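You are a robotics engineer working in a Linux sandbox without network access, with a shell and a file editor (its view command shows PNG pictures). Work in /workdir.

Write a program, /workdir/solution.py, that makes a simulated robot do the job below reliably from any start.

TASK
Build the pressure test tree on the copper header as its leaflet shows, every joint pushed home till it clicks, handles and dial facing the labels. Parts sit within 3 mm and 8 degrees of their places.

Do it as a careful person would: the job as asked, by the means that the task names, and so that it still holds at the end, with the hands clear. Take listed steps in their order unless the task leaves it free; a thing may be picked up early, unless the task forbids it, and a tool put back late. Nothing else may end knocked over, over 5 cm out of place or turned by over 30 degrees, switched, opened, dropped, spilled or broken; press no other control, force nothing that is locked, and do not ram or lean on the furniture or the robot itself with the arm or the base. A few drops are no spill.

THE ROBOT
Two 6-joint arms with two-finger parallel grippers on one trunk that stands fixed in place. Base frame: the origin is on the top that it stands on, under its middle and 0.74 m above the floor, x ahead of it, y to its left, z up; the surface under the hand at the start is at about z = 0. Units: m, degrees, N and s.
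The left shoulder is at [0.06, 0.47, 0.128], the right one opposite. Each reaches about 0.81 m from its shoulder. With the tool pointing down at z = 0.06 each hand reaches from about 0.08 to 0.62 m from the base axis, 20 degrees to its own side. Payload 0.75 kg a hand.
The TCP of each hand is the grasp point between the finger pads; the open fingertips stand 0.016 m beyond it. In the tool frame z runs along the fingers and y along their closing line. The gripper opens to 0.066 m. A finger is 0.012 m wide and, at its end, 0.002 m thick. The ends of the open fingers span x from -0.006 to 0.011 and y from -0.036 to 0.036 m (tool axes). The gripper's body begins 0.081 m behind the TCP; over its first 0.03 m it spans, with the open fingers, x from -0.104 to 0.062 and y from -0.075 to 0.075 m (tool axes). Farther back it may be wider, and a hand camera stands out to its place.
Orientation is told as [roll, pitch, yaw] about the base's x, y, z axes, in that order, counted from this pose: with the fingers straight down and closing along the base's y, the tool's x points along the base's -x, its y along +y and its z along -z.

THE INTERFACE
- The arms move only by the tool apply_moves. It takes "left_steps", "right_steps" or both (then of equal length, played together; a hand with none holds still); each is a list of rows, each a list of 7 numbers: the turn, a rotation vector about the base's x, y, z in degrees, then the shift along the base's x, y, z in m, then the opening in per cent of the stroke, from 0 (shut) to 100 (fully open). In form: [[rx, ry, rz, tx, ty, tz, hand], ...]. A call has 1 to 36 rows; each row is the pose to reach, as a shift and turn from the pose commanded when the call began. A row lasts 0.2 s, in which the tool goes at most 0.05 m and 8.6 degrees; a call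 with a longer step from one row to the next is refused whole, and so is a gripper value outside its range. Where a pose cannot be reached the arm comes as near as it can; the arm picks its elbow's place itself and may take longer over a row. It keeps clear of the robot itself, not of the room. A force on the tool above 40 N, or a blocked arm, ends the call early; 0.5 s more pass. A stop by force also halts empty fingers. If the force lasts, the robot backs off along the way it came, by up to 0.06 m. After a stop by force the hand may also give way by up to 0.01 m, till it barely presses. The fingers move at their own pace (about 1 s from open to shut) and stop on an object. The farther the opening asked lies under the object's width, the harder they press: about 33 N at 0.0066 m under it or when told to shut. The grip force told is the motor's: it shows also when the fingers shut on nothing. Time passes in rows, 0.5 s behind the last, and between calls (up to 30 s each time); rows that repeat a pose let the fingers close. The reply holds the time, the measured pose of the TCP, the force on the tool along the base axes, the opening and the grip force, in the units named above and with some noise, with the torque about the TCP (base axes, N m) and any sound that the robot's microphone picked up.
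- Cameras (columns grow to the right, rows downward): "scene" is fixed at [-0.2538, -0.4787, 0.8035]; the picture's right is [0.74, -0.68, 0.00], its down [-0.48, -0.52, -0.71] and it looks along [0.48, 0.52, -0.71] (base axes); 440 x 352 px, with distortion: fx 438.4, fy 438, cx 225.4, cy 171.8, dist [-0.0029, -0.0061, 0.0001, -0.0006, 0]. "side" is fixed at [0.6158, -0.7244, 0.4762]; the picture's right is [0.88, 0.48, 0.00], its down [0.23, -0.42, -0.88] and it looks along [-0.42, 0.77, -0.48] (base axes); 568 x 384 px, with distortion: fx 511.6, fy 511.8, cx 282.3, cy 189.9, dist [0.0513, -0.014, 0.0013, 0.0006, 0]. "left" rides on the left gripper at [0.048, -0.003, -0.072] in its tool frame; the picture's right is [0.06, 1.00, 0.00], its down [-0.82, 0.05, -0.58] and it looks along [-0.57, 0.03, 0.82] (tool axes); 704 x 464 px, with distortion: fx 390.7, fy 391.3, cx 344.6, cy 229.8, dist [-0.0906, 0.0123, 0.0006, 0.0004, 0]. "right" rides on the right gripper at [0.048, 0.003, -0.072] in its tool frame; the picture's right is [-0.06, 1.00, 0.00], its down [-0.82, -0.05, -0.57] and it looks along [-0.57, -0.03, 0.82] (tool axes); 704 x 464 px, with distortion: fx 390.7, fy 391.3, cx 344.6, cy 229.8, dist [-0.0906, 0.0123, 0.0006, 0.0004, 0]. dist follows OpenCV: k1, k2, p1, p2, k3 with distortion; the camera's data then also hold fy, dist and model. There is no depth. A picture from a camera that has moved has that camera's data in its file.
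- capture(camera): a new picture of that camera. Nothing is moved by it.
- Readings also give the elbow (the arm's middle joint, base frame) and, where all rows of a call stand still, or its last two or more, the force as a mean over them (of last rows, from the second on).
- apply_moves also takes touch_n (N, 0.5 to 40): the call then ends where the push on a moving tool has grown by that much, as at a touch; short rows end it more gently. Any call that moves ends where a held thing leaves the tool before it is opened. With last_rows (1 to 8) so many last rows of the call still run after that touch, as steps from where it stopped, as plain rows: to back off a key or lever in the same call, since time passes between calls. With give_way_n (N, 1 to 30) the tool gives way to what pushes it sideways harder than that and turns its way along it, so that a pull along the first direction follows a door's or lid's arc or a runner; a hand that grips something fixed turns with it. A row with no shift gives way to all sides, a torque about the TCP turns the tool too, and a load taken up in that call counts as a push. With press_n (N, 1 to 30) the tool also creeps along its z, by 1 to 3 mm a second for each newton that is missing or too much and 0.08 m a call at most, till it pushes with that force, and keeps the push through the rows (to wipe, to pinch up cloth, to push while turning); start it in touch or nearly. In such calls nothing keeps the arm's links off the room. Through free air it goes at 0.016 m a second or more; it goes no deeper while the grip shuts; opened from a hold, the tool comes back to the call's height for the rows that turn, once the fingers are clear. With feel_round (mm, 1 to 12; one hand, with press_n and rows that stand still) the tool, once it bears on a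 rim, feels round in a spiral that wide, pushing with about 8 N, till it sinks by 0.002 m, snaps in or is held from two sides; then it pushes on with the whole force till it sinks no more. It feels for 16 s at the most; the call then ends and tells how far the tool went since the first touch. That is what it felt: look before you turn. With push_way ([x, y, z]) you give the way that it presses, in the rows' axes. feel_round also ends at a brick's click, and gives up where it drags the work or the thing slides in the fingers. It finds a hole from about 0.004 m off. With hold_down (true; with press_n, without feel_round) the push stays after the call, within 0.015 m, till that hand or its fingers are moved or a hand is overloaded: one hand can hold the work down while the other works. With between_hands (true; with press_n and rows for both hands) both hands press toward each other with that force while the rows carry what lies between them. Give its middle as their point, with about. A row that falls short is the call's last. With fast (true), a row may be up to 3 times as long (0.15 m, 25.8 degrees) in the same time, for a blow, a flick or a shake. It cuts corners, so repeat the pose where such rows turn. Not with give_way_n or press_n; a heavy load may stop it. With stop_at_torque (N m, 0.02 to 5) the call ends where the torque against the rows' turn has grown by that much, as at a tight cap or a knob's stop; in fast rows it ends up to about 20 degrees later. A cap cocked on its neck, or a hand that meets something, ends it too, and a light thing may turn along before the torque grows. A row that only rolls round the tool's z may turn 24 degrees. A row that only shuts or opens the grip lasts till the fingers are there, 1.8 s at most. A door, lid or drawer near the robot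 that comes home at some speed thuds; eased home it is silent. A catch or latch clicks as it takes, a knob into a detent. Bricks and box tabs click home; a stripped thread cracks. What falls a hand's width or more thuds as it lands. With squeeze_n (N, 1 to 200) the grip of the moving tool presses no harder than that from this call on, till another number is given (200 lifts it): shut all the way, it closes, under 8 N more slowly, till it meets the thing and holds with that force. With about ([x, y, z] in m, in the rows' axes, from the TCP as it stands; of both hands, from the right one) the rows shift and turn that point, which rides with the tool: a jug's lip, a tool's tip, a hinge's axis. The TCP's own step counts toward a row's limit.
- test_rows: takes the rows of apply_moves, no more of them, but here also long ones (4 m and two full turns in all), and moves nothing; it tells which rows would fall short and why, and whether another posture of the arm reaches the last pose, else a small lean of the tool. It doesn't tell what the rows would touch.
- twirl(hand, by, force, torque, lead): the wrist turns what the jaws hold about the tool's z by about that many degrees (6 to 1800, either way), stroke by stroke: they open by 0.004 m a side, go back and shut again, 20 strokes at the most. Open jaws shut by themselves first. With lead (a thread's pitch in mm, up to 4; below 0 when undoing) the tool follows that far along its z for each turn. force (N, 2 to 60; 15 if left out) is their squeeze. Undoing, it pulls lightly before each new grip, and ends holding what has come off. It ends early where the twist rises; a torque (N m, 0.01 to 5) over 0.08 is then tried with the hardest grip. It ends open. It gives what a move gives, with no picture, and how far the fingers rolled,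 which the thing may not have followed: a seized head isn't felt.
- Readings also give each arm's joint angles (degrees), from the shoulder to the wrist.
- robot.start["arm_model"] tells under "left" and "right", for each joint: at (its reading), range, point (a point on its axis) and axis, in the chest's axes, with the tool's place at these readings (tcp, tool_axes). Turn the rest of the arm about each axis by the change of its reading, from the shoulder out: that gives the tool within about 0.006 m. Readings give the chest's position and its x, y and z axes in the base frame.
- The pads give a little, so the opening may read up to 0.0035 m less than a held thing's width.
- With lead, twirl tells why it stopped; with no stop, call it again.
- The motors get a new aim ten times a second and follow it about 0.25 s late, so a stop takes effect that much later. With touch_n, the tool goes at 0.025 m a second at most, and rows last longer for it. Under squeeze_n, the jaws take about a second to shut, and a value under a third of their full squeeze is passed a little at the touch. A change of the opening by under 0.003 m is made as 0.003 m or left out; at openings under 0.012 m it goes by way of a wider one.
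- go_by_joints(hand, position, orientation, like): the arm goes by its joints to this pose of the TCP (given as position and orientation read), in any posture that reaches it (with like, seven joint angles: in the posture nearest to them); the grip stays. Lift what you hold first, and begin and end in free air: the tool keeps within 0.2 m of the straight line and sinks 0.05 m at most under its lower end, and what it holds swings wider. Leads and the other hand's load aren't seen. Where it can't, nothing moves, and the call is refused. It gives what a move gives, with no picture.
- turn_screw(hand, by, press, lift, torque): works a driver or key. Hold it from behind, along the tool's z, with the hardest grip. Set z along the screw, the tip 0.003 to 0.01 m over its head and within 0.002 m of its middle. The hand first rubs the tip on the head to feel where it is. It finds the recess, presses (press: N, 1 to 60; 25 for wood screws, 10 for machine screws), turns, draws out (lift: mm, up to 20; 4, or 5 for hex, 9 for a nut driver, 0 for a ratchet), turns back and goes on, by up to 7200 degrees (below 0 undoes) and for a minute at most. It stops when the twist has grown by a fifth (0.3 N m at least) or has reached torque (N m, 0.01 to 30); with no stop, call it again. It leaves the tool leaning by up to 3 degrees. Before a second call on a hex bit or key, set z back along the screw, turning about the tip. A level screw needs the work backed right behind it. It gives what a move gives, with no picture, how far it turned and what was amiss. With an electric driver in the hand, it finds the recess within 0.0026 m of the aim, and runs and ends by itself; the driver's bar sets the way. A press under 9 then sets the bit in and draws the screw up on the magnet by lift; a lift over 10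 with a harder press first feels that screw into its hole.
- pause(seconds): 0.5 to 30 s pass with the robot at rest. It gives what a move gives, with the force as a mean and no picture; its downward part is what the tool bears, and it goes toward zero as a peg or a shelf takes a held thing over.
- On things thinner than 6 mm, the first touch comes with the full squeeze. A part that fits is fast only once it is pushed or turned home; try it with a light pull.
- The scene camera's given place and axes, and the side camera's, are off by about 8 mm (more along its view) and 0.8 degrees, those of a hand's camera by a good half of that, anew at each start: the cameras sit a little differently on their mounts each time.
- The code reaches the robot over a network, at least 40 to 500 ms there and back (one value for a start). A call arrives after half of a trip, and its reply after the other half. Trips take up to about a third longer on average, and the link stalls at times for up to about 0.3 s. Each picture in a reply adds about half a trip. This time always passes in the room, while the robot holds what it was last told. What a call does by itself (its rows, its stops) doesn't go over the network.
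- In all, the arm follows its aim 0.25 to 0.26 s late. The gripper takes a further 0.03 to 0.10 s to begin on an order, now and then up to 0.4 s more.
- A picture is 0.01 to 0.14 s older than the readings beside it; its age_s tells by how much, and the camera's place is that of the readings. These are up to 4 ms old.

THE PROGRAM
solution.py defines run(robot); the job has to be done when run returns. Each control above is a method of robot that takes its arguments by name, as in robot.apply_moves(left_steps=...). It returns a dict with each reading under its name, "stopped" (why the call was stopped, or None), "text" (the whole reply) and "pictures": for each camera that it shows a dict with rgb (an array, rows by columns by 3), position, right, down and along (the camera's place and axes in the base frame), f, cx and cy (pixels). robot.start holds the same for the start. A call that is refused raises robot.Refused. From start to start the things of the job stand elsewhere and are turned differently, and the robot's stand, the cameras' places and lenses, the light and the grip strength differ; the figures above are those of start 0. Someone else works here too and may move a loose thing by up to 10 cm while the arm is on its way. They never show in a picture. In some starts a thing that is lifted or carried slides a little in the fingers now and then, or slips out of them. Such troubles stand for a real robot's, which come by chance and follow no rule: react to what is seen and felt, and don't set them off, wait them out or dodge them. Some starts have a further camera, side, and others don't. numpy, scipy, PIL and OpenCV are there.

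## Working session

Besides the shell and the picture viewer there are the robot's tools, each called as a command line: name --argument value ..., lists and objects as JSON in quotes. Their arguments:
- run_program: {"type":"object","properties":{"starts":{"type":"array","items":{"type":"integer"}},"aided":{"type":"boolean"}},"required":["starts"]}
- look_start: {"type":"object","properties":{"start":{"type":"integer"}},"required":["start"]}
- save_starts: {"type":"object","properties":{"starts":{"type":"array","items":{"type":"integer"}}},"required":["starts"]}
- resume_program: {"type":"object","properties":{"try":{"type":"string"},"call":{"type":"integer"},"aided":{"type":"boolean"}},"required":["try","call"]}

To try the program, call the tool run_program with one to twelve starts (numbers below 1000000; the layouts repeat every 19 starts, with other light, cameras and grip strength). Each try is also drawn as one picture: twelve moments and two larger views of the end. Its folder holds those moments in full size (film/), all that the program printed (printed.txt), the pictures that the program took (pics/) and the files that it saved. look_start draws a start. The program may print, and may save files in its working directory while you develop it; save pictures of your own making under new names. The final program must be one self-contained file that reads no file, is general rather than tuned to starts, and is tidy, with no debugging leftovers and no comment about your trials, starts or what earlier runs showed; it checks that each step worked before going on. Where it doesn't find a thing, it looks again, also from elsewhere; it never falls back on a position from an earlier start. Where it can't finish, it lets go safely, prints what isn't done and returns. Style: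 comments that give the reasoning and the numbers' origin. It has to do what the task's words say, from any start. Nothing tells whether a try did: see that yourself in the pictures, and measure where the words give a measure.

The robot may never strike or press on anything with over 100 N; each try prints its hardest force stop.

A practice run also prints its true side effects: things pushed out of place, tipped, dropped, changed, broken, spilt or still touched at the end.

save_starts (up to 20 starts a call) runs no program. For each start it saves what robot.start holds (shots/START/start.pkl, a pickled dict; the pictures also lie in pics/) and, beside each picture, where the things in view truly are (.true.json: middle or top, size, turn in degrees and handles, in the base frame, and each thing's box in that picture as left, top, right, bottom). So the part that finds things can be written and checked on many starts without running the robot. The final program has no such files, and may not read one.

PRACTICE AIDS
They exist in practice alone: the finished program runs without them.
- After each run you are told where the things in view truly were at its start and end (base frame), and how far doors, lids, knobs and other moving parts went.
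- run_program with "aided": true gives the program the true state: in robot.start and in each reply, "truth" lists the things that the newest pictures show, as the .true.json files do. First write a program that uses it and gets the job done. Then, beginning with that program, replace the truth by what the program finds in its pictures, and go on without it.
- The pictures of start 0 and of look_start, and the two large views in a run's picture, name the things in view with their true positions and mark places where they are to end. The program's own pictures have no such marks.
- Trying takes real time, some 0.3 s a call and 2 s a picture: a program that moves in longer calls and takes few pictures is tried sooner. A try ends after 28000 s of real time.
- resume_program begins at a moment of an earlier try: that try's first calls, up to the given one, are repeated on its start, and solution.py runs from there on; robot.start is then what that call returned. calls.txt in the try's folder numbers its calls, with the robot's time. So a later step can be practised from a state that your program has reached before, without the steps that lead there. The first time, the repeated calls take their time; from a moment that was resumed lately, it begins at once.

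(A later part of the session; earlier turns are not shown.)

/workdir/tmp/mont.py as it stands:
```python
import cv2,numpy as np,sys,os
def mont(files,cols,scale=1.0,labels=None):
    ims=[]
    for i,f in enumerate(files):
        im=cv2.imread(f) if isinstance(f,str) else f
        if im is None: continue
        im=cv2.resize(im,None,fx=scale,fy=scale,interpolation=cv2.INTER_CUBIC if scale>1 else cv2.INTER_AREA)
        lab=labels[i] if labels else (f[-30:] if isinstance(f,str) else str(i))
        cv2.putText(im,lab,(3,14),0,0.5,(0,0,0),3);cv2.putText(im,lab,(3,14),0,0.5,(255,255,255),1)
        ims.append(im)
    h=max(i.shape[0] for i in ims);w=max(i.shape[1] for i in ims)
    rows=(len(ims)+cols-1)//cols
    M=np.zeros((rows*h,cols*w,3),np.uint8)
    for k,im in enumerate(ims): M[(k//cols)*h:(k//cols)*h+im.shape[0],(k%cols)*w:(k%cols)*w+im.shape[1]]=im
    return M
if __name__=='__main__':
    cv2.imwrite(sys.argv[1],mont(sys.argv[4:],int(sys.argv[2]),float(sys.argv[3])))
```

View /workdir/tmp/m1.png

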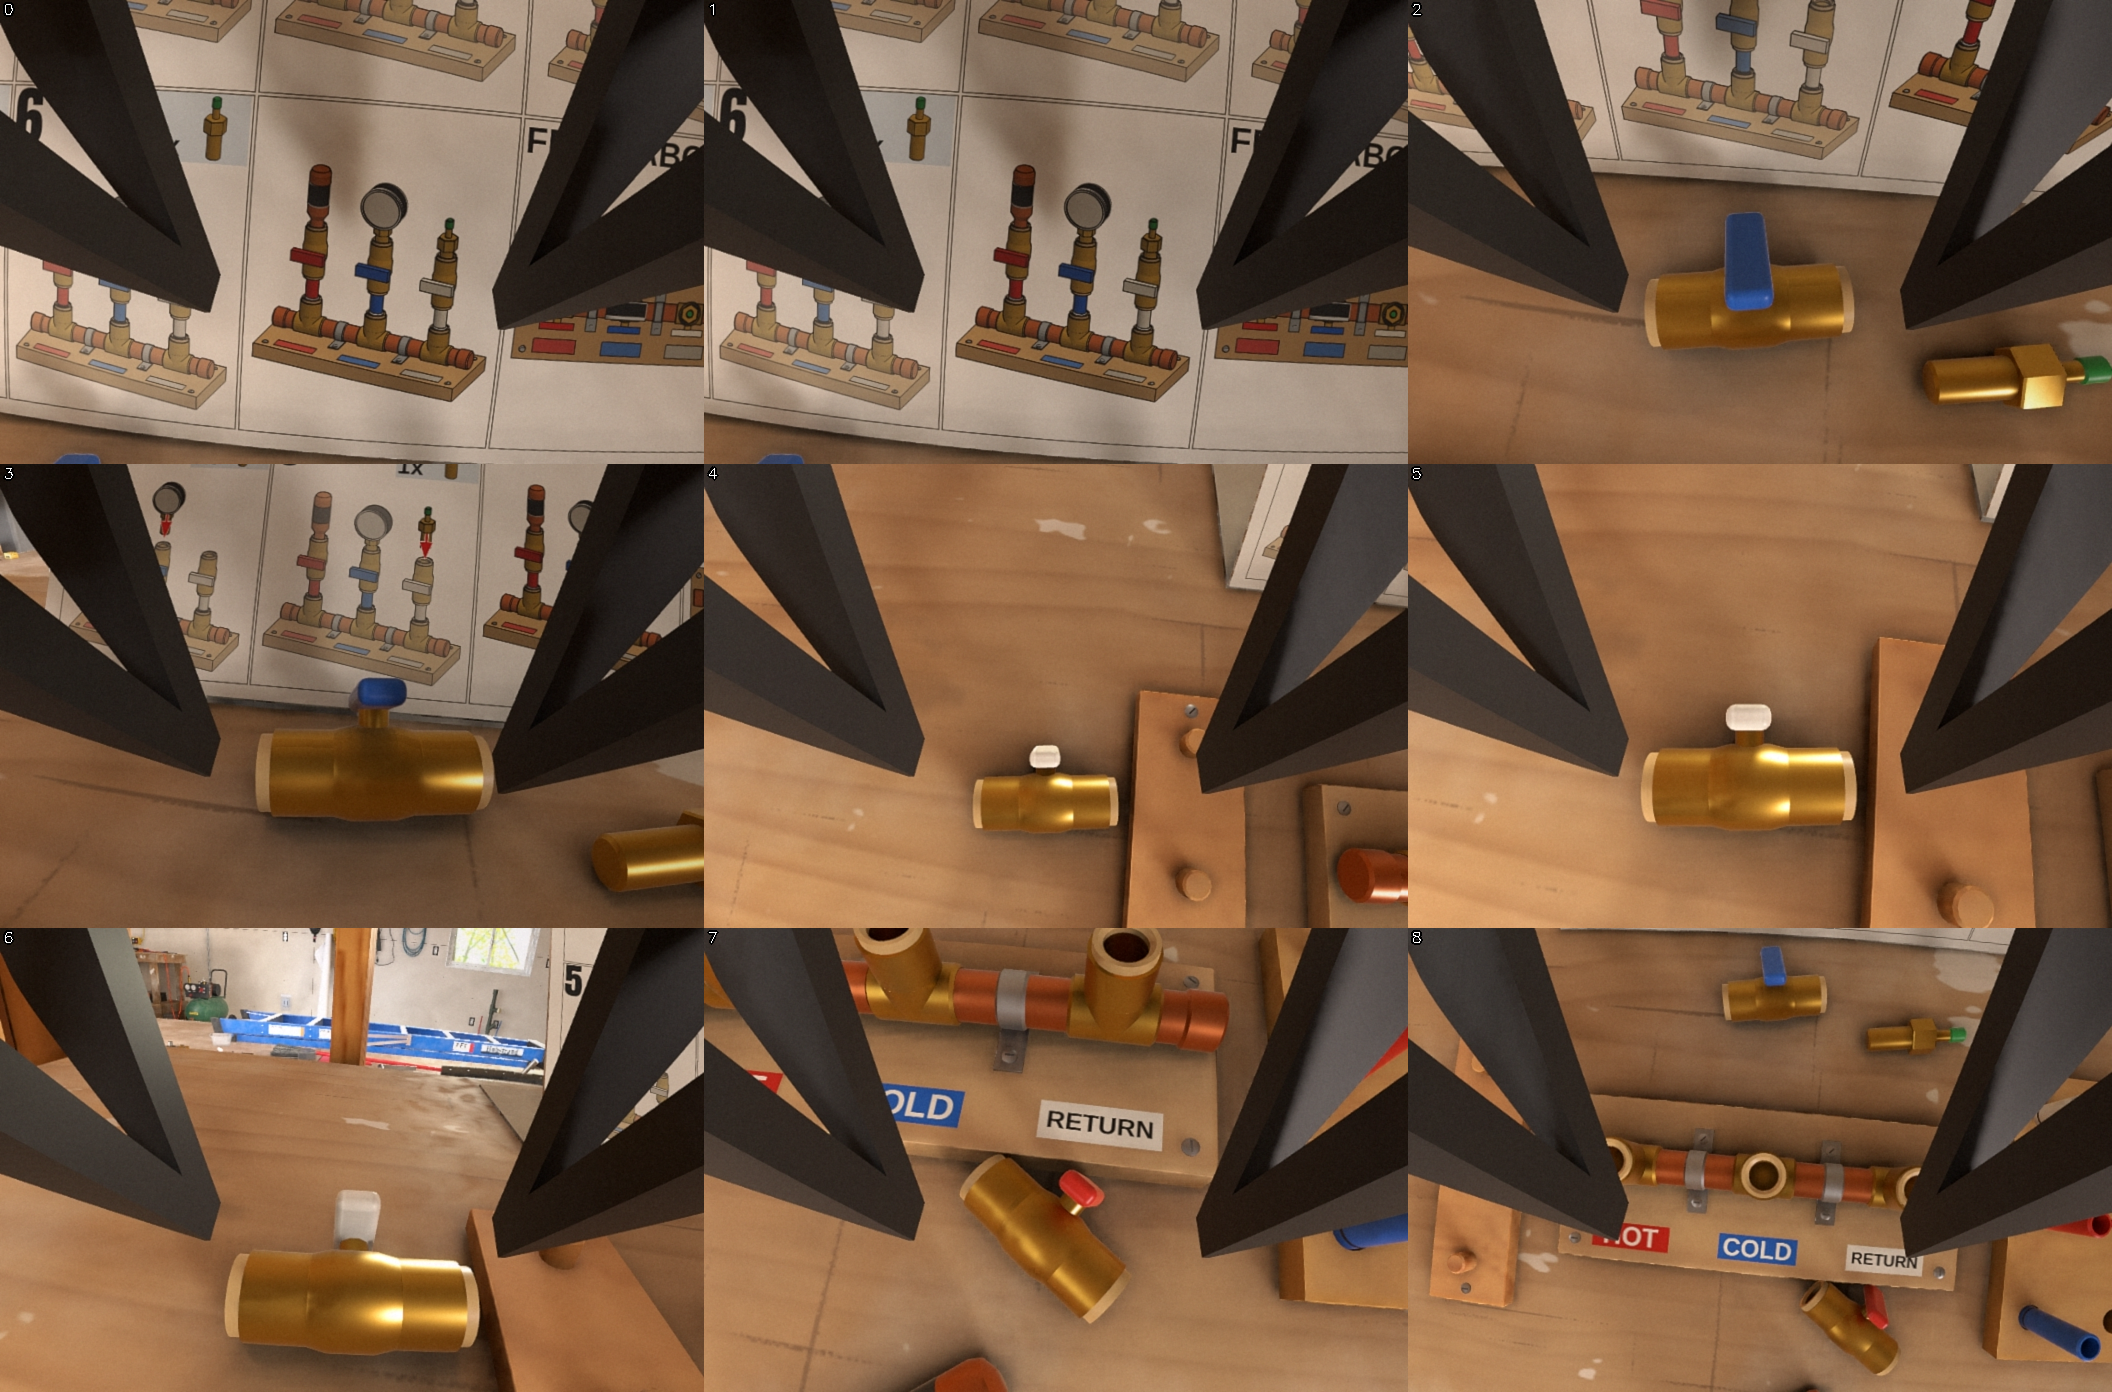

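```bash
cd /workdir; mkdir -p dev; cat > dev/kin.py <<'E'
import numpy as np
from scipy.spatial.transform import Rotation as Rot
R0=np.diag([-1.,1,-1])
def rv(v): return Rot.from_rotvec(v).as_matrix()
def rx(a): c,s=np.cos(a),np.sin(a); return np.array([[1,0,0],[0,c,-s],[0,s,c]])
def ry(a): c,s=np.cos(a),np.sin(a); return np.array([[c,0,s],[0,1,0],[-s,0,c]])
def rz(a): c,s=np.cos(a),np.sin(a); return np.array([[c,-s,0],[s,c,0],[0,0,1]])
def T(R=np.eye(3),p=(0,0,0)):
    M=np.eye(4);M[:3,:3]=R;M[:3,3]=p;return M
def inv(M): return T(M[:3,:3].T,-M[:3,:3].T@M[:3,3])
def unit(v): v=np.asarray(v,float); return v/np.linalg.norm(v)
def pose_of(r,h): return T(Rot.from_euler('xyz',r[h+'_orientation'],degrees=True).as_matrix()@R0,r[h+'_position'])
def ori_of(M): return Rot.from_matrix(M[:3,:3]@R0).as_euler('xyz',degrees=True)
def cam_of(p):
    U,_,V=np.linalg.svd(np.array([p['right'],p['down'],p['along']]).T)
    return T(U@V,p['position'])
L1=np.hypot(.05955,.3);A1=np.arctan2(.05955,.3);L2=.3;L3=.1997
LIM=np.radians([[-175,175],[-104,70],[2,178],[-175,175],[-105,126],[-175,175]])
SG={'left':np.array([-1,1,1,-1,1,-1]),'right':np.ones(6)}
SH={'left':np.array([.06,.47,.128]),'right':np.array([.06,-.47,.128])}
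def fk(h,q):
    q=q*SG[h]
    R=rz(q[0]); e=SH[h]+R@ry(q[1]+A1)@[0,0,L1]
    R=R@ry(q[1]+q[2]); w=e+R@[0,0,L2]
    R=R@rz(q[3])@ry(q[4])@rz(q[5])
    return T(R,w+R[:,2]*L3),e,w
def ik(h,M):
    w=M[:3,3]-M[:3,2]*L3-SH[h]; d=np.linalg.norm(w)
    if d>L1+L2-1e-4 or d<.05: return []
    q0=np.arctan2(w[1],w[0]); r=np.hypot(w[0],w[1])
    b=np.arccos((d*d-L1*L1-L2*L2)/(2*L1*L2))
    a=np.arctan2(r,w[2])-np.arctan2(L2*np.sin(b),L1+L2*np.cos(b))
    q1=a-A1;q2=b+A1
    N=(rz(q0)@ry(q1+q2)).T@M[:3,:3]
    out=[]
    for s in (1,-1):
        q4=s*np.arccos(np.clip(N[2,2],-1,1));q3=np.arctan2(s*N[1,2],s*N[0,2]);q5=np.arctan2(s*N[2,1],-s*N[2,0])
        q=np.array([q0,q1,q2,q3,q4,q5])*SG[h]
        if np.all(q>LIM[:,0]) and np.all(q<LIM[:,1]): out.append(q)
    return out
def q_of(r,h): return np.radians(np.delete(r[h+'_joint angles'],2))
def like(q): return [float(v) for v in np.insert(np.degrees(q),2,0)]
def tool(p,az,tilt,flip):
    "az: direction the tool points to; tilt from straight down; flip: camera on top"
    return T(rz(np.radians(az))@ry(-np.radians(tilt))@R0@rz(np.pi*flip),p)
E
python3 - <<'E'
import sys,pickle; sys.path.insert(0,'dev')
from kin import *
np.set_printoptions(precision=4,suppress=True)
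for s in (0,5,18):
  d=pickle.load(open(f'shots/{s}/start.pkl','rb'))
  for h in ('left','right'):
    M=pose_of(d,h);F=fk(h,q_of(d,h))[0]
    print(F[:3,3]-M[:3,3],np.degrees(Rot.from_matrix(F[:3,:3]@M[:3,:3].T).as_rotvec()),[np.degrees(q) for q in ik(h,M)])
    print((inv(M)@cam_of(d['pictures'][h]))[:3].ravel(), {k:d['pictures'][h][k] for k in ('f','fy','cx','cy','dist')})
r={'left_position':[0.3791, 0.0989, 0.155],'left_orientation':[1.9, -33.9, -0.9],'left_joint angles': [61.1, 16.0, 0.0, 89.3, -34.3, 62.7, 73.6]}
print([np.degrees(q) for q in ik('left',pose_of(r,'left'))])
E
```

```text
[ 0.0001  0.0003 -0.0002] [0.0841 0.0921 0.0036] [array([ 63.74  ,  44.2557,  18.9454,  -0.0505, 117.7828,  63.4137])]
[ 0.0595 -0.8166 -0.5742  0.0481  0.9982  0.0487  0.0342 -0.0019  0.0001
 -0.5752  0.818  -0.0715] {'f': 390.7, 'fy': 391.3, 'cx': 344.6, 'cy': 229.8, 'dist': array([-0.0906,  0.0123,  0.0006,  0.0004,  0.    ])}
[-0.0002  0.0003 -0.0001] [0.0815 0.0615 0.0972] [array([ 36.8946,  -5.3961,  72.9769,  -0.1097, 113.119 ,  36.7499])]
[-0.0592 -0.8167 -0.574   0.0475  0.9982 -0.0488 -0.0336  0.0037 -0.0005
 -0.575   0.8181 -0.0717] {'f': 390.7, 'fy': 391.3, 'cx': 344.6, 'cy': 229.8, 'dist': array([-0.0906,  0.0123,  0.0006,  0.0004,  0.    ])}
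[-0.0001  0.0001 -0.0005] [0.1301 0.0944 0.0616] [array([ 62.4102,  34.22  ,  31.4292,   0.073 , 115.2919,  62.0374])]
[ 0.0609 -0.8166 -0.574   0.0464  0.9981  0.0504  0.0341 -0.0038  0.001
 -0.575   0.8182 -0.0713] {'f': 390.7, 'fy': 391.3, 'cx': 344.6, 'cy': 229.8, 'dist': array([-0.0906,  0.0123,  0.0006,  0.0004,  0.    ])}
[-0.0001  0.0002 -0.0002] [0.0519 0.0149 0.0274] [array([ 37.3841,  -3.8783,  76.832 ,   0.0475, 107.766 ,  37.2962])]
[-0.0599 -0.8161 -0.5748  0.0474  0.9982 -0.0487 -0.035   0.0016  0.0006
 -0.5759  0.8175 -0.0716] {'f': 390.7, 'fy': 391.3, 'cx': 344.6, 'cy': 229.8, 'dist': array([-0.0906,  0.0123,  0.0006,  0.0004,  0.    ])}
[-0.0001 -0.0002 -0.0001] [-0.0027  0.1    -0.1   ] [array([-0.1356, -3.8517, 99.2335, -0.0017, 85.3182, -0.1355])]
[ 0.0604 -0.8173 -0.5731  0.0455  0.9982  0.0497  0.0344 -0.0027  0.0004
 -0.5741  0.8188 -0.0706] {'f': 390.7, 'fy': 391.3, 'cx': 344.6, 'cy': 229.8, 'dist': array([-0.0906,  0.0123,  0.0006,  0.0004,  0.    ])}
[0.0001 0.0002 0.0004] [-0.0496 -0.0103  0.0559] [array([  4.9061, -14.7487,  79.2369,  -0.0443, 116.2178,   4.8861])]
[-0.0596 -0.8164 -0.5744  0.0465  0.9982 -0.0481 -0.0352  0.0025  0.0011
 -0.5755  0.8178 -0.0719] {'f': 390.7, 'fy': 391.3, 'cx': 344.6, 'cy': 229.8, 'dist': array([-0.0906,  0.0123,  0.0006,  0.0004,  0.    ])}
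[array([ 61.0834,  16.0479,  89.2567, -34.249 ,  62.7059,  73.6038]), array([  61.0834,   16.0479,   89.2567,  145.751 ,  -62.7059, -106.3962])]
```

```bash
cd /workdir; cat > dev/rec.py <<'E'
import pickle,numpy as np
class Rec:
    "dev wrapper: logs every reply"
    def __init__(s,robot):
        s._r=robot;s.start=robot.start;s.Refused=robot.Refused;s.log=[('start',{},robot.start)];s.f=open('log.pkl','wb');s._w(s.log[0])
    def _w(s,e): pickle.dump(e,s.f);s.f.flush()
    def __getattr__(s,n):
        def f(**k):
            r=getattr(s._r,n)(**k);s._w((n,k,r));return r
        return f
def load(p):
    out=[]
    with open(p+'/log.pkl','rb') as f:
        while True:
            try: out.append(pickle.load(f))
            except EOFError: return out
E
cat > solution.py <<'E'
import sys; sys.path.insert(0,'/workdir/dev')
from kin import *
from rec import Rec
def run(robot):
    robot=Rec(robot)
    tr={t['name']:t for t in robot.start['truth']}
    hy=tr['red riser pipe']['centre'][1]+0.192
    rng=np.random.default_rng(1)
    park={'left':tool([.30,.47,.25],0,0,0),'right':tool([.30,-.47,.25],0,0,0)}
    def go(h,M,q=None):
        try:
            k=dict(like=like(q)) if q is not None else {}
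            return robot.go_by_joints(hand=h,position=[float(v) for v in M[:3,3]],orientation=[float(v) for v in ori_of(M)],**k)
        except robot.Refused as e: print('refused',e)
    C=inv(pose_of(robot.start,'left'))@cam_of(robot.start['pictures']['left'])
    box=np.array([[x,y,z,1] for x in(-.104,.062) for y in(-.075,.075) for z in(-.081,-.13)]+[[0,y,.016,1] for y in (-.04,.04)])
    for h in ('right','left'): r=go(h,park[h])
    for h in ('left','right'):
        sg=1 if h=='left' else -1
        n=0;q=q_of(r,h)
        cands=[]
        while len(cands)<30:
            P=np.array([.30,hy,.03])+rng.uniform(-1,1,3)*[.05,.1,0]+[0,sg*.07,0]
            flip=len(cands)%2
            tilt=rng.uniform(0,70) if flip else rng.uniform(-25,20)
            M=tool([0,0,0],rng.uniform(-80,80),tilt,flip)
            c=M@C
            d=rng.uniform(.2,.33)
            v=c[:3,:3]@unit([0,-.3,1])
            M[:3,3]=P-v*d-c[:3,3]
            B=(M@box.T).T
            if B[:,2].min()<.12 or (B[:,0]-.7*B[:,2]).max()>.40 or B[:,0].min()<.1: continue
            s=[k for k in ik(h,M) if k[4]>0]
            if s and fk(h,s[0])[2][0]>.12: cands.append((M,s[0]))
        while cands:
            i=min(range(len(cands)),key=lambda i:np.abs(cands[i][1]-q).sum())
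            M,q=cands.pop(i)
            if go(h,M,q):
                r=robot.pause(seconds=.5)
                robot.capture(camera=h)
        r=go(h,park[h])
E
```

```text
(no output)
```

run_program --starts '[0,1]' --aided true

```text
start 0: the program ran to its end; ended at 227 s after 184 calls; force stops 0; side effects: none; picture: runs/005_start0/film.png
truly, at the start (base frame, m): red riser pipe middle [0.29, -0.192, 0.036], turned -90.0 degrees; red push-fit valve middle [0.185, 0.131, 0.017], turned 128.0 degrees; hammer arrestor middle [0.436, -0.226, 0.013], turned -33.0 degrees; blue riser pipe middle [0.22, -0.192, 0.036], turned -90.0 degrees; blue push-fit valve middle [0.146, 0.156, 0.017], turned 13.0 degrees; test gauge middle [0.09, -0.117, 0.011], turned 146.0 degrees; white riser pipe middle [0.36, -0.192, 0.036], turned -90.0 degrees; white push-fit valve middle [0.124, -0.061, 0.021], turned -158.0 degrees; air fill nipple middle [0.394, -0.055, 0.011], turned 58.0 degrees; pressure test tree leaflet middle [0.566, 0.058, 0.133], turned -88.0 degrees; shower trim plate middle [0.285, -0.48, 0.017], turned -90.0 degrees; shower lever middle [0.43, -0.488, 0.018], turned 180.0 degrees
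truly, at the end (base frame, m): red riser pipe middle [0.29, -0.192, 0.036], turned -90.0 degrees; red push-fit valve middle [0.185, 0.131, 0.017], turned 128.0 degrees; hammer arrestor middle [0.436, -0.226, 0.013], turned -33.0 degrees; blue riser pipe middle [0.22, -0.192, 0.036], turned -90.0 degrees; blue push-fit valve middle [0.146, 0.156, 0.017], turned 13.0 degrees; test gauge middle [0.09, -0.117, 0.011], turned 146.0 degrees; white riser pipe middle [0.36, -0.192, 0.036], turned -90.0 degrees; white push-fit valve middle [0.124, -0.061, 0.021], turned -158.0 degrees; air fill nipple middle [0.394, -0.055, 0.011], turned 58.0 degrees; shower trim plate middle [0.285, -0.48, 0.017], turned -90.0 degrees; shower lever middle [0.43, -0.488, 0.018], turned 180.0 degrees; shower valve leaflet middle [0.589, -0.72, 0.133], turned -90.0 degrees

start 1: the program ran to its end; ended at 241 s after 184 calls; force stops 0; side effects: none; picture: runs/005_start1/film.png
truly, at the start (base frame, m): red riser pipe middle [0.29, -0.092, 0.036], turned -90.0 degrees; red push-fit valve middle [0.21, 0.029, 0.017], turned -36.0 degrees; hammer arrestor middle [0.12, 0.081, 0.013], turned -141.0 degrees; blue riser pipe middle [0.22, -0.092, 0.036], turned -90.0 degrees; blue push-fit valve middle [0.428, 0.106, 0.02], turned 10.0 degrees; test gauge middle [0.281, -0.265, 0.011], turned 81.0 degrees; white riser pipe middle [0.36, -0.092, 0.036], turned -90.0 degrees; white push-fit valve middle [0.328, 0.381, 0.017], turned -173.0 degrees; air fill nipple middle [0.409, 0.002, 0.011], turned 8.0 degrees; pressure test tree leaflet middle [0.575, 0.07, 0.133], turned -88.0 degrees; shower trim plate middle [0.285, -0.38, 0.017], turned -90.0 degrees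; shower lever middle [0.43, -0.388, 0.018], turned 180.0 degrees
truly, at the end (base frame, m): red riser pipe middle [0.29, -0.092, 0.036], turned -90.0 degrees; red push-fit valve middle [0.21, 0.029, 0.017], turned -36.0 degrees; hammer arrestor middle [0.12, 0.081, 0.013], turned -141.0 degrees; blue riser pipe middle [0.22, -0.092, 0.036], turned -90.0 degrees; blue push-fit valve middle [0.428, 0.106, 0.02], turned 10.0 degrees; test gauge middle [0.281, -0.265, 0.011], turned 81.0 degrees; white riser pipe middle [0.36, -0.092, 0.036], turned -90.0 degrees; white push-fit valve middle [0.328, 0.381, 0.017], turned -173.0 degrees; air fill nipple middle [0.409, 0.002, 0.011], turned 8.0 degrees; shower trim plate middle [0.285, -0.38, 0.017], turned -90.0 degrees; shower lever middle [0.43, -0.388, 0.018], turned 180.0 degrees; shower valve leaflet middle [0.589, -0.62, 0.133], turned -90.0 degrees; chrome sleeve middle [0.368, -0.8, 0.025], turned -90.0 degrees
```

```bash
cd /workdir; cat runs/005_start0/printed.txt | head; python3 - <<'E'
import sys,glob; sys.path.insert(0,'tmp');sys.path.insert(0,'dev')
from mont import *
from rec import load
L=load('runs/005_start0')
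ims=[list(r['pictures'].values())[0]['rgb'][:,:,::-1].copy() for n,k,r in L if n=='capture']
print(len(ims))
cv2.imwrite('tmp/m1.png',mont(ims[::2],6,.45,[str(i) for i in range(0,60,2)]))
E
```

```text
60
```

View /workdir/tmp/m1.png

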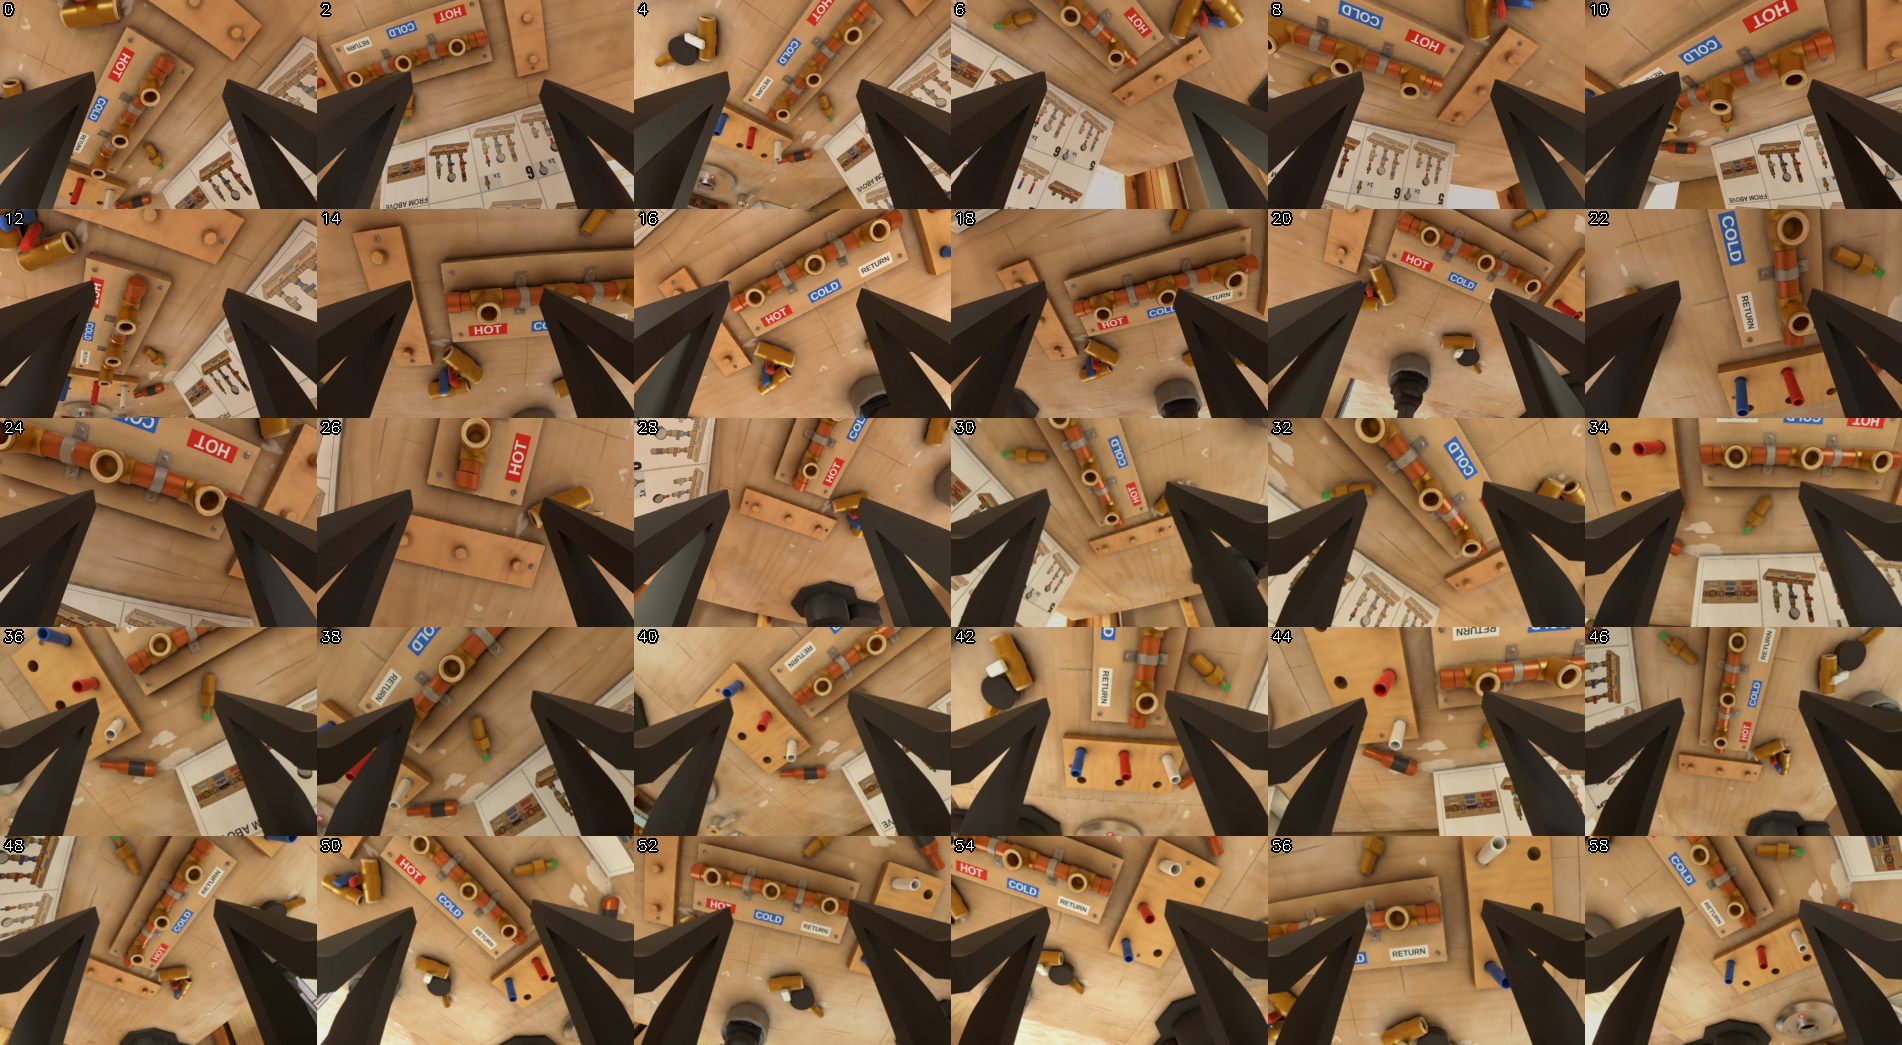

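```bash
cd /workdir; cat > dev/sfm.py <<'E'
import sys,pickle,cv2; sys.path.insert(0,'/workdir/dev')
from kin import *
from rec import load
from scipy.optimize import least_squares
import scipy.sparse as sp
import scipy.sparse.linalg as spl
def views(run):
    L=load(run);V=[];last=L[0][2]
    for n,k,r in L:
        if 'left_position' in r: last=r
        if n=='capture':
            h=k['camera'];p=r['pictures'][h]
            V.append(dict(h=h,p=p,r=last,C=cam_of(p)))
    return V
def K_of(p): return np.array([[p['f'],0,p['cx']],[0,p['fy'],p['cy']],[0,0,1]])
def undist(p,uv): return cv2.undistortPointsIter(np.asarray(uv,float).reshape(-1,1,2),K_of(p),np.array(p['dist']),None,None,(3,30,1e-9)).reshape(-1,2)
def tri(Cs,xs):
    A=np.zeros((3,3));b=np.zeros(3)
    for C,x in zip(Cs,xs):
        d=C[:3,:3]@unit([x[0],x[1],1]);P=np.eye(3)-np.outer(d,d);A+=P;b+=P@C[:3,3]
    return np.linalg.solve(A+1e-9*np.eye(3),b),np.linalg.eigvalsh(A)[0]
def run(V):
    sift=cv2.SIFT_create(1500,contrastThreshold=.012)
    for v in V:
        g=cv2.cvtColor(v['p']['rgb'],cv2.COLOR_RGB2GRAY)
        H,W=g.shape;m=np.full(g.shape,255,np.uint8)
        cv2.fillPoly(m,[np.array([[0,170],[235,110],[245,200],[150,464],[0,464]]),np.array([[704,170],[450,110],[450,200],[560,464],[704,464]])],0)
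        k,d=sift.detectAndCompute(g,m);v['uv']=np.array([q.pt for q in k])-.25;v['d']=d;v['x']=undist(v['p'],v['uv'])
    par={}
    def find(a):
        while par.setdefault(a,a)!=a: a=par[a]
        return a
    bf=cv2.BFMatcher()
    for i,a in enumerate(V):
        for j in range(i+1,len(V)):
            b=V[j]
            if a['C'][:3,2]@b['C'][:3,2]<.55: continue
            M=[(m.queryIdx,m.trainIdx) for m,n in bf.knnMatch(a['d'],b['d'],2) if m.distance<.7*n.distance]
            M=[(s,t) for s,t in M if (lambda X:np.linalg.norm(np.cross(unit(X-a['C'][:3,3]),a['C'][:3,:3]@unit([*a['x'][s],1])))<.1)(tri([a['C'],b['C']],[a['x'][s],b['x'][t]])[0])]
            if len(M)<15: continue
            M=np.array(M)
            E,inl=cv2.findEssentialMat(a['x'][M[:,0]],b['x'][M[:,1]],np.eye(3),cv2.RANSAC,.999,1.0/390)
            if inl is None or inl.sum()<12: continue
            for s,t in M[inl.ravel()>0]: par[find((i,s))]=find((j,t))
    tr={}
    for a in list(par): tr.setdefault(find(a),[]).append(a)
    tr=[t for t in tr.values() if len(t)>=3 and len({i for i,_ in t})==len(t)]
    X=[];ob=[]
    for t in tr:
        P,e=tri([V[i]['C'] for i,_ in t],[V[i]['x'][s] for i,s in t])
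        if e<.01 or abs(P[2])>.35: continue
        for i,s in t: ob.append((i,len(X),*V[i]['x'][s]))
        X.append(P)
    X=np.array(X);ob=np.array(ob);ci=ob[:,0].astype(int);pi=ob[:,1].astype(int);n=len(V)
    Rs=np.array([v['C'][:3,:3] for v in V]);ts=np.array([v['C'][:3,3] for v in V]);t0=ts.copy();Rs0=Rs.copy()
    print(len(X),len(ob))
    def skew(v):
        S=np.zeros((len(v),3,3));S[:,0,1]=-v[:,2];S[:,0,2]=v[:,1];S[:,1,0]=v[:,2];S[:,1,2]=-v[:,0];S[:,2,0]=-v[:,1];S[:,2,1]=v[:,0];return S
    for it in range(40):
        D=X[pi]-ts[ci];Y=np.einsum('nji,nj->ni',Rs[ci],D);z=np.maximum(Y[:,2],.02)
        r=(Y[:,:2]/z[:,None]-ob[:,2:])*390
        sc=max(.5,20*.75**it);w=1/np.sqrt(1+(r**2).sum(1)/sc**2)
        Jp=np.zeros((len(z),2,3));Jp[:,0,0]=Jp[:,1,1]=1/z;Jp[:,:,2]=-Y[:,:2]/z[:,None]**2
        JX=390*Jp@Rs[ci].transpose(0,2,1)*w[:,None,None];JR=JX@skew(D)
        J=np.concatenate([JR,-JX,JX],2)
        cols=np.concatenate([ci[:,None]*6+np.arange(6),n*6+pi[:,None]*3+np.arange(3)],1)
        rows=np.arange(2*len(z)).reshape(-1,2)
        A=sp.csr_matrix((J.ravel(),(np.broadcast_to(rows[:,:,None],J.shape).ravel(),np.broadcast_to(cols[:,None,:],J.shape).ravel())))
        pw=np.concatenate([np.tile([1/.1**2]*3+[1/.02**2]*3,n),np.zeros(X.size)])*.2
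        pr=np.concatenate([np.c_[Rot.from_matrix(Rs@Rs0.transpose(0,2,1)).as_rotvec(),ts-t0].ravel(),np.zeros(X.size)])
        Hs=(A.T@A);Hs=Hs+sp.diags(pw+10+1e-6*Hs.diagonal())
        dx=-spl.spsolve(Hs.tocsc(),A.T@(r*w[:,None]).ravel()+pw*pr)
        dc=dx[:n*6].reshape(-1,6);Rs=Rot.from_rotvec(dc[:,:3]).as_matrix()@Rs;ts+=dc[:,3:];X+=dx[n*6:].reshape(-1,3)
    e=np.linalg.norm(r,axis=1);print('median err',np.median(e))
    for i,v in enumerate(V):
        v['S']=T(Rs[i],ts[i]);v['n']=int(((ci==i)&(e<1)).sum());del v['d']
    return X
if __name__=='__main__':
    V=views(sys.argv[1]);X=run(V);pickle.dump((V,X),open(sys.argv[1]+'/sfm.pkl','wb'))
    np.set_printoptions(precision=1,suppress=True,linewidth=150)
    for i,v in enumerate(V):
        if i%3: continue
        E=v['S']@inv(v['C']);M=pose_of(v['r'],v['h'])
        print(i,v['h'][0],v['n'],'rot',np.degrees(Rot.from_matrix(E[:3,:3]).as_rotvec()),'dTCP',((E@M)-M)[:3,3]*1000,np.degrees(q_of(v['r'],v['h'])))
E
(python3 dev/sfm.py runs/005_start1 > tmp/o1.txt &) ; time python3 dev/sfm.py runs/005_start0; sleep 10; cat tmp/o1.txt
```

```text
1504 9266
median err 0.27984257680858404
0 l 115 rot [ 0.1 -1.7 -1. ] dTCP [-6.1 -2.  -5.8] [57.2  9.3 84.8 -0.1 91.6 -1.2]
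3 l 208 rot [-0.3 -1.4 -0.2] dTCP [-5.1 -2.9 -7. ] [ 58.7  30.   43.5   6.2 119.4  26.6]
6 l 119 rot [ 0.2 -0.7 -0.3] dTCP [ 3.6 -2.9 -3.3] [ 71.3  36.2  34.3 -10.9 115.4 112.4]
9 l 131 rot [ 0.5 -1.5 -1.3] dTCP [-2.1 -4.4 -4.3] [64.9  8.  95.2 -8.9 75.1 71.2]
12 l 58 rot [ 0.6 -2.  -1.3] dTCP [-7.5 -0.9 -4.6] [ 47.   -3.6 108.2   3.5  68.1 -23.8]
15 l 132 rot [-0.1 -1.5 -1.1] dTCP [-0.3  0.3 -4.5] [  65.    17.2   75.6   -5.5   79.9 -150.2]
18 l 93 rot [ 0.1 -1.5 -0.6] dTCP [-1.9  5.6 -5.8] [  53.8   35.6   42.4   -2.5  100.9 -144.9]
21 l 121 rot [ 0.3 -1.1 -1.4] dTCP [-4.1  2.8 -4.1] [ 63.6  22.4  71.2 -18.6  93.4 -71.4]
24 l 77 rot [-0.1 -1.8 -0.6] dTCP [-3.5 -1.6 -8.8] [52.8 34.2 59.3 16.3 94.5 71.3]
27 l 83 rot [ 2.6 -2.8  0.3] dTCP [-3.7 -1.7 -2.5] [ 46.6 -25.4 145.3  77.9  11.8  95.5]
30 r 150 rot [ 1.   2.2 -0.9] dTCP [2.3 1.4 6. ] [ 63.9  17.6  66.5   1.2  90.3 -10.4]
33 r 171 rot [ 0.7  1.3 -1.1] dTCP [4.6 3.1 5. ] [ 56.4  22.4  68.3   3.2 101.   18.4]
36 r 132 rot [ 0.6  1.8 -1.1] dTCP [6.9 4.  5.7] [45.5 23.8 64.5 14.1 97.6 70.1]
39 r 135 rot [ 1.2  1.1 -1.1] dTCP [-0.5  0.3  5.8] [71.2 33.7 54.5 -3.6 94.3 94. ]
42 r 62 rot [ 0.8  1.3 -1.2] dTCP [1.7 0.4 6.1] [ 63.   17.   78.    3.5  81.2 142. ]
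45 r 122 rot [ 0.7  1.4 -1. ] dTCP [6.5 3.  4.6] [ 54.7   4.2  82.4  -4.3  97.8 -60.2]
48 r 164 rot [ 0.6  1.5 -0.8] dTCP [2.9 5.2 5. ] [ 54.5  36.2  34.5  -1.9 111.3 -72.6]
51 r 157 rot [ 0.8  1.5 -1. ] dTCP [-1.7  2.4  5.5] [  65.8   33.8   48.3   -5.7   89.4 -150. ]
54 r 101 rot [ 0.9  1.3 -1.2] dTCP [3.3 2.8 4.6] [  55.7   10.7   78.5   -4.3   84.6 -151.7]
57 r 58 rot [ 2.2  1.5 -1. ] dTCP [-2.2  1.   3. ] [ 81.2  30.1  75.7 -42.8  72.9 -87. ]
real	0m50.703s
user	0m48.745s
sys	0m1.392s
```

```bash
cd /workdir; cat tmp/o1.txt; cat > dev/kfit.py <<'E'
import sys,pickle; sys.path.insert(0,'/workdir/dev')
from kin import *
from scipy.optimize import least_squares
np.set_printoptions(precision=2,suppress=True,linewidth=170)
def frames(h,q):
    q=q*SG[h]
    R=rz(q[0]);s=SH[h];ax=[np.array([0,0,1.]),R[:,1],R[:,1]];e=s+R@ry(q[1]+A1)@[0,0,L1]
    R=R@ry(q[1]+q[2]);w=e+R@[0,0,L2];ax.append(R[:,2]);R=R@rz(q[3]);ax.append(R[:,1]);R=R@ry(q[4]);ax.append(R[:,2]);R=R@rz(q[5])
    return np.array(ax)*SG[h][:,None],np.array([s,s,e,w,w,w]),R
def grav(h,q):
    ax,pt,R=frames(h,q);s,e,w=pt[0],pt[2],pt[3]
    ms=[(.8,s+(e-s)*.68,1),(.32,e+(w-e)*.35,2),(.41,e+(w-e)*.84,3),(.115,w+R[:,2]*.046,4),(.25,w+R[:,2]*.06,5),(.56,w+R[:,2]*.11-R[:,0]*.018,5)]
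    return np.array([sum(m*ax[j]@np.cross(c-pt[j],[0,0,-9.81]) for m,c,k in ms if k>=j) for j in range(6)])
if __name__=='__main__':
  for run in sys.argv[1:]:
    V,X=pickle.load(open(run+'/sfm.pkl','rb'));V=[v for v in V if v['n']>45]
    for v in V:
        h=v['h'];q0=q_of(v['r'],h);v['M']=pose_of(v['r'],h);v['q']=min(ik(h,v['M']),key=lambda k:np.abs(k-q0).sum());v['g']=grav(h,v['q'])
    Cn={h:np.mean([inv(v['M'])@v['C'] for v in V if v['h']==h],0) for h in SH}
    for v in V:
        v['q']=min(ik(v['h'],v['C']@inv(Cn[v['h']])),key=lambda k:np.abs(k-v['q']).sum())
    for name,use in [('off+mount',[1,1,0,0,0]),('+comp',[1,1,1,0,0]),('+sign',[1,1,1,1,0]),('+base',[1,1,1,1,1])]:
        def res(x,full=False):
            G=T(rv(x[:3]),x[3:6]);out=[]
            for v in V:
                a=x[7:].reshape(2,5,6)[int(v['h']=='right')]*np.array(use)[:,None]
                C=T(rv(a[4,:3]),a[4,3:]*.2)@fk(v['h'],v['q']+a[0]+a[2]*v['g']+a[3]*np.tanh(v['g']/.05))[0]@Cn[v['h']]@T(rv(a[1,:3]),a[1,3:]*.2)
                S=v['S'].copy();S[:3,3]=(S[:3,3]-[.3,0,0])*(1+x[6])+[.3,0,0];S=G@S
                ro=Rot.from_matrix(S[:3,:3]@C[:3,:3].T).as_rotvec()
                out.append(np.r_[np.degrees(ro)*3,(S[:3,3]-C[:3,3]+np.cross(ro,C[:3,2]*.2))*1000])
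            return np.array(out) if full else np.r_[np.ravel(out),x*10]
        o=least_squares(res,np.zeros(67),loss='soft_l1');R=res(o.x,True)
        print(run,name,'rms rot',R[:,:3].std(0)/3,'pos',R[:,3:].std(0),'gauge',np.degrees(o.x[:3]),o.x[3:7]*1000)
        if name in('+comp','+sign'):
          for a in o.x[7:].reshape(2,5,6): print('   off',np.degrees(a[0]),'mount',np.degrees(a[1,:3]),a[1,3:]*200,'comp',np.degrees(a[2]),'sign',np.degrees(a[3]))
    print(np.array([v['g'] for v in V]).mean(0),np.array([v['g'] for v in V]).std(0))
E
python3 dev/kfit.py runs/005_start0 > tmp/o2.txt & python3 dev/kfit.py runs/005_start1; wait; cat tmp/o2.txt
```

```text
runs/005_start0 off+mount rms rot [0.04 0.09 0.04] pos [0.2  0.17 0.22] gauge [-0.32 -0.63 -2.46] [ 3.29  7.89 -4.99 -4.15]
runs/005_start0 +comp rms rot [0.05 0.08 0.04] pos [0.2  0.16 0.21] gauge [-0.32 -0.63 -2.45] [ 3.6   7.88 -5.16 -4.25]
   off [ 0.81 -0.07  0.03 -1.73 -1.37 -1.16] mount [-0.09 -0.49  1.23] [-1.89 -4.68  8.92] comp [-0.   -0.01  0.01  0.09 -0.02 -0.11] sign [-0.  0. -0. -0.  0. -0.]
   off [-0.52 -0.07 -0.37  0.94  0.03  1.54] mount [ 0.05 -0.5   1.48] [ 0.45  2.   -0.94] comp [ 0.   -0.    0.09 -0.11 -0.01  0.03] sign [0. 0. 0. 0. 0. 0.]
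runs/005_start0 +sign rms rot [0.04 0.08 0.03] pos [0.2  0.16 0.21] gauge [-0.32 -0.63 -2.45] [ 3.58  7.9  -5.14 -4.24]
   off [ 0.82 -0.04  0.01 -1.74 -1.37 -1.16] mount [-0.09 -0.49  1.23] [-1.9  -4.67  8.9 ] comp [-0.   -0.01  0.01  0.07  0.   -0.01] sign [ 0.   -0.04  0.01  0.   -0.   -0.16]
   off [-0.52 -0.04 -0.19  0.94  0.03  1.55] mount [ 0.05 -0.5   1.48] [ 0.45  2.   -0.95] comp [-0.   -0.    0.09 -0.18  0.01  0.  ] sign [ 0.   -0.04 -0.19  0.01 -0.    0.02]
runs/005_start0 +base rms rot [0.04 0.08 0.03] pos [0.19 0.16 0.21] gauge [-0.29 -0.46 -1.53] [ 3.86  7.3  -4.01 -4.39]
[ 0.    7.41  4.    0.03  0.02 -0.  ] [0.   1.4  0.12 0.12 0.1  0.  ]Traceback (most recent call last):
  File "/workdir/dev/kfit.py", line 16, in <module>
    V,X=pickle.load(open(run+'/sfm.pkl','rb'));V=[v for v in V if v['n']>45]
                    ~~~~^^^^^^^^^^^^^^^^^^^^^
FileNotFoundError: [Errno 2] No such file or directory: 'runs/005_start1/sfm.pkl'
```

```bash
cd /workdir; sleep 20; cat tmp/o1.txt | head -3; pgrep -a python; ls runs/005_start1
```

```text
calls.txt
film
film.png
log.pkl
pics
printed.txt
solution.py
```

```bash
cd /workdir; cat > dev/ortho.py <<'E'
import sys,pickle,cv2; sys.path.insert(0,'/workdir/dev')
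from kin import *
def proj(p,C,P):
    Y=(P-C[:3,3])@C[:3,:3];z=np.maximum(Y[...,2],1e-3);x=Y[...,0]/z;y=Y[...,1]/z
    k1,k2,p1,p2,_=p['dist'];r2=x*x+y*y;f=1+k1*r2+k2*r2*r2
    u=p['f']*(x*f+2*p1*x*y+p2*(r2+2*x*x))+p['cx'];v=p['fy']*(y*f+p1*(r2+2*y*y)+2*p2*x*y)+p['cy']
    bad=(Y[...,2]<.01)|(r2>2);u[bad]=-99
    return u,v
def ortho(V,O,a,b,na,nb,res,key='S'):
    P=np.array(O)+res*(np.arange(na)[None,:,None]*np.array(a)+np.arange(nb)[:,None,None]*np.array(b))
    st=[]
    for v in V:
        u,w=proj(v['p'],v[key],P);im=v['p']['rgb'].astype(np.float32)
        m=np.ones(im.shape[:2],np.uint8);cv2.fillPoly(m,[np.array([[0,170],[235,110],[245,200],[150,464],[0,464]]),np.array([[704,170],[450,110],[450,200],[560,464],[704,464]])],0)
        im[m==0]=np.nan
        st.append(cv2.remap(im,u.astype('f4'),w.astype('f4'),cv2.INTER_LINEAR,borderValue=(np.nan,)*3).astype(np.float16))
    return np.nan_to_num(np.nanmedian(np.array(st),0).astype('f4')).astype(np.uint8)[:,:,::-1].copy()
def grid(im,u0,v0,res,step=.01,su=1,sv=1):
    H,W=im.shape[:2]
    for k in range(-100,100):
        x=int(round((k*step-u0)*su/res));y=int(round((k*step-v0)*sv/res))
        if 0<=x<W: cv2.line(im,(x,0),(x,8),(255,255,255));cv2.putText(im,str(round(k*step*1000)),(x-10,20),0,.35,(255,255,255))
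        if 0<=y<H: cv2.line(im,(0,y),(8,y),(255,255,255));cv2.putText(im,str(round(k*step*1000)),(10,y+4),0,.35,(255,255,255))
    return im
E
python3 -W ignore - <<'E'
import sys; sys.path.insert(0,'dev')
from ortho import *
V,X=pickle.load(open('runs/005_start0/sfm.pkl','rb'))
G=T(rv(np.radians([-0.32,-0.63,-2.45])),np.array([3.6,7.88,-5.16])/1000)
s=1-.00425
def tf(P): return ((P-[.3,0,0])*s+[.3,0,0])@G[:3,:3].T+G[:3,3]
X=tf(X)
for v in V: v['S']=T(G[:3,:3]@v['S'][:3,:3],tf(v['S'][:3,3]))
m=(abs(X[:,2])<.012)&(X[:,0]<.46)&(X[:,0]>0)
for t in (.005,.002,.001,.0005):
    c=np.linalg.lstsq(np.c_[X[m,:2],np.ones(m.sum())],X[m,2],rcond=None)[0];m=(abs(X[:,2]-X[:,:2]@c[:2]-c[2])<t)
print(c,m.sum())
G2=T(rv([-c[1],c[0],0]),[0,0,-c[2]])
X=X@G2[:3,:3].T+G2[:3,3]
for v in V: v['S']=G2@v['S']
m=(abs(X[:,1])<.12)&(abs(X[:,0]-.29)<.05);print(np.histogram(X[m,2]*1000,np.arange(-2.5,70))[0])
V=[v for v in V if v['n']>45]
pickle.dump(V,open('tmp/V0.pkl','wb'))
W=[v for v in V if v['S'][2,2]<-.6]
a=ortho(W,[.40,.24,.012],[0,-1,0],[-1,0,0],1400,560,.0004);grid(a,.24,.40,.0004,.02,-1,-1)
cv2.imwrite('tmp/m1.png',a)
E
```

```text
[ 0.00347481 -0.00073176 -0.00058515] 194
[  0   0   0   0   0   0   0   0   1   0   0   0   0   0   0   0   0   1
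   2   3   6 105  29  10   7   5   4   5   2   1   2   2   3   4   8   7
   5   5   7  10   8   8   4   2   5   4   0   3   0   2   2   1   0   0
   0   1   0   0   2   0   0   0   1   0   0   1   3   4   3   0   0   1]
```

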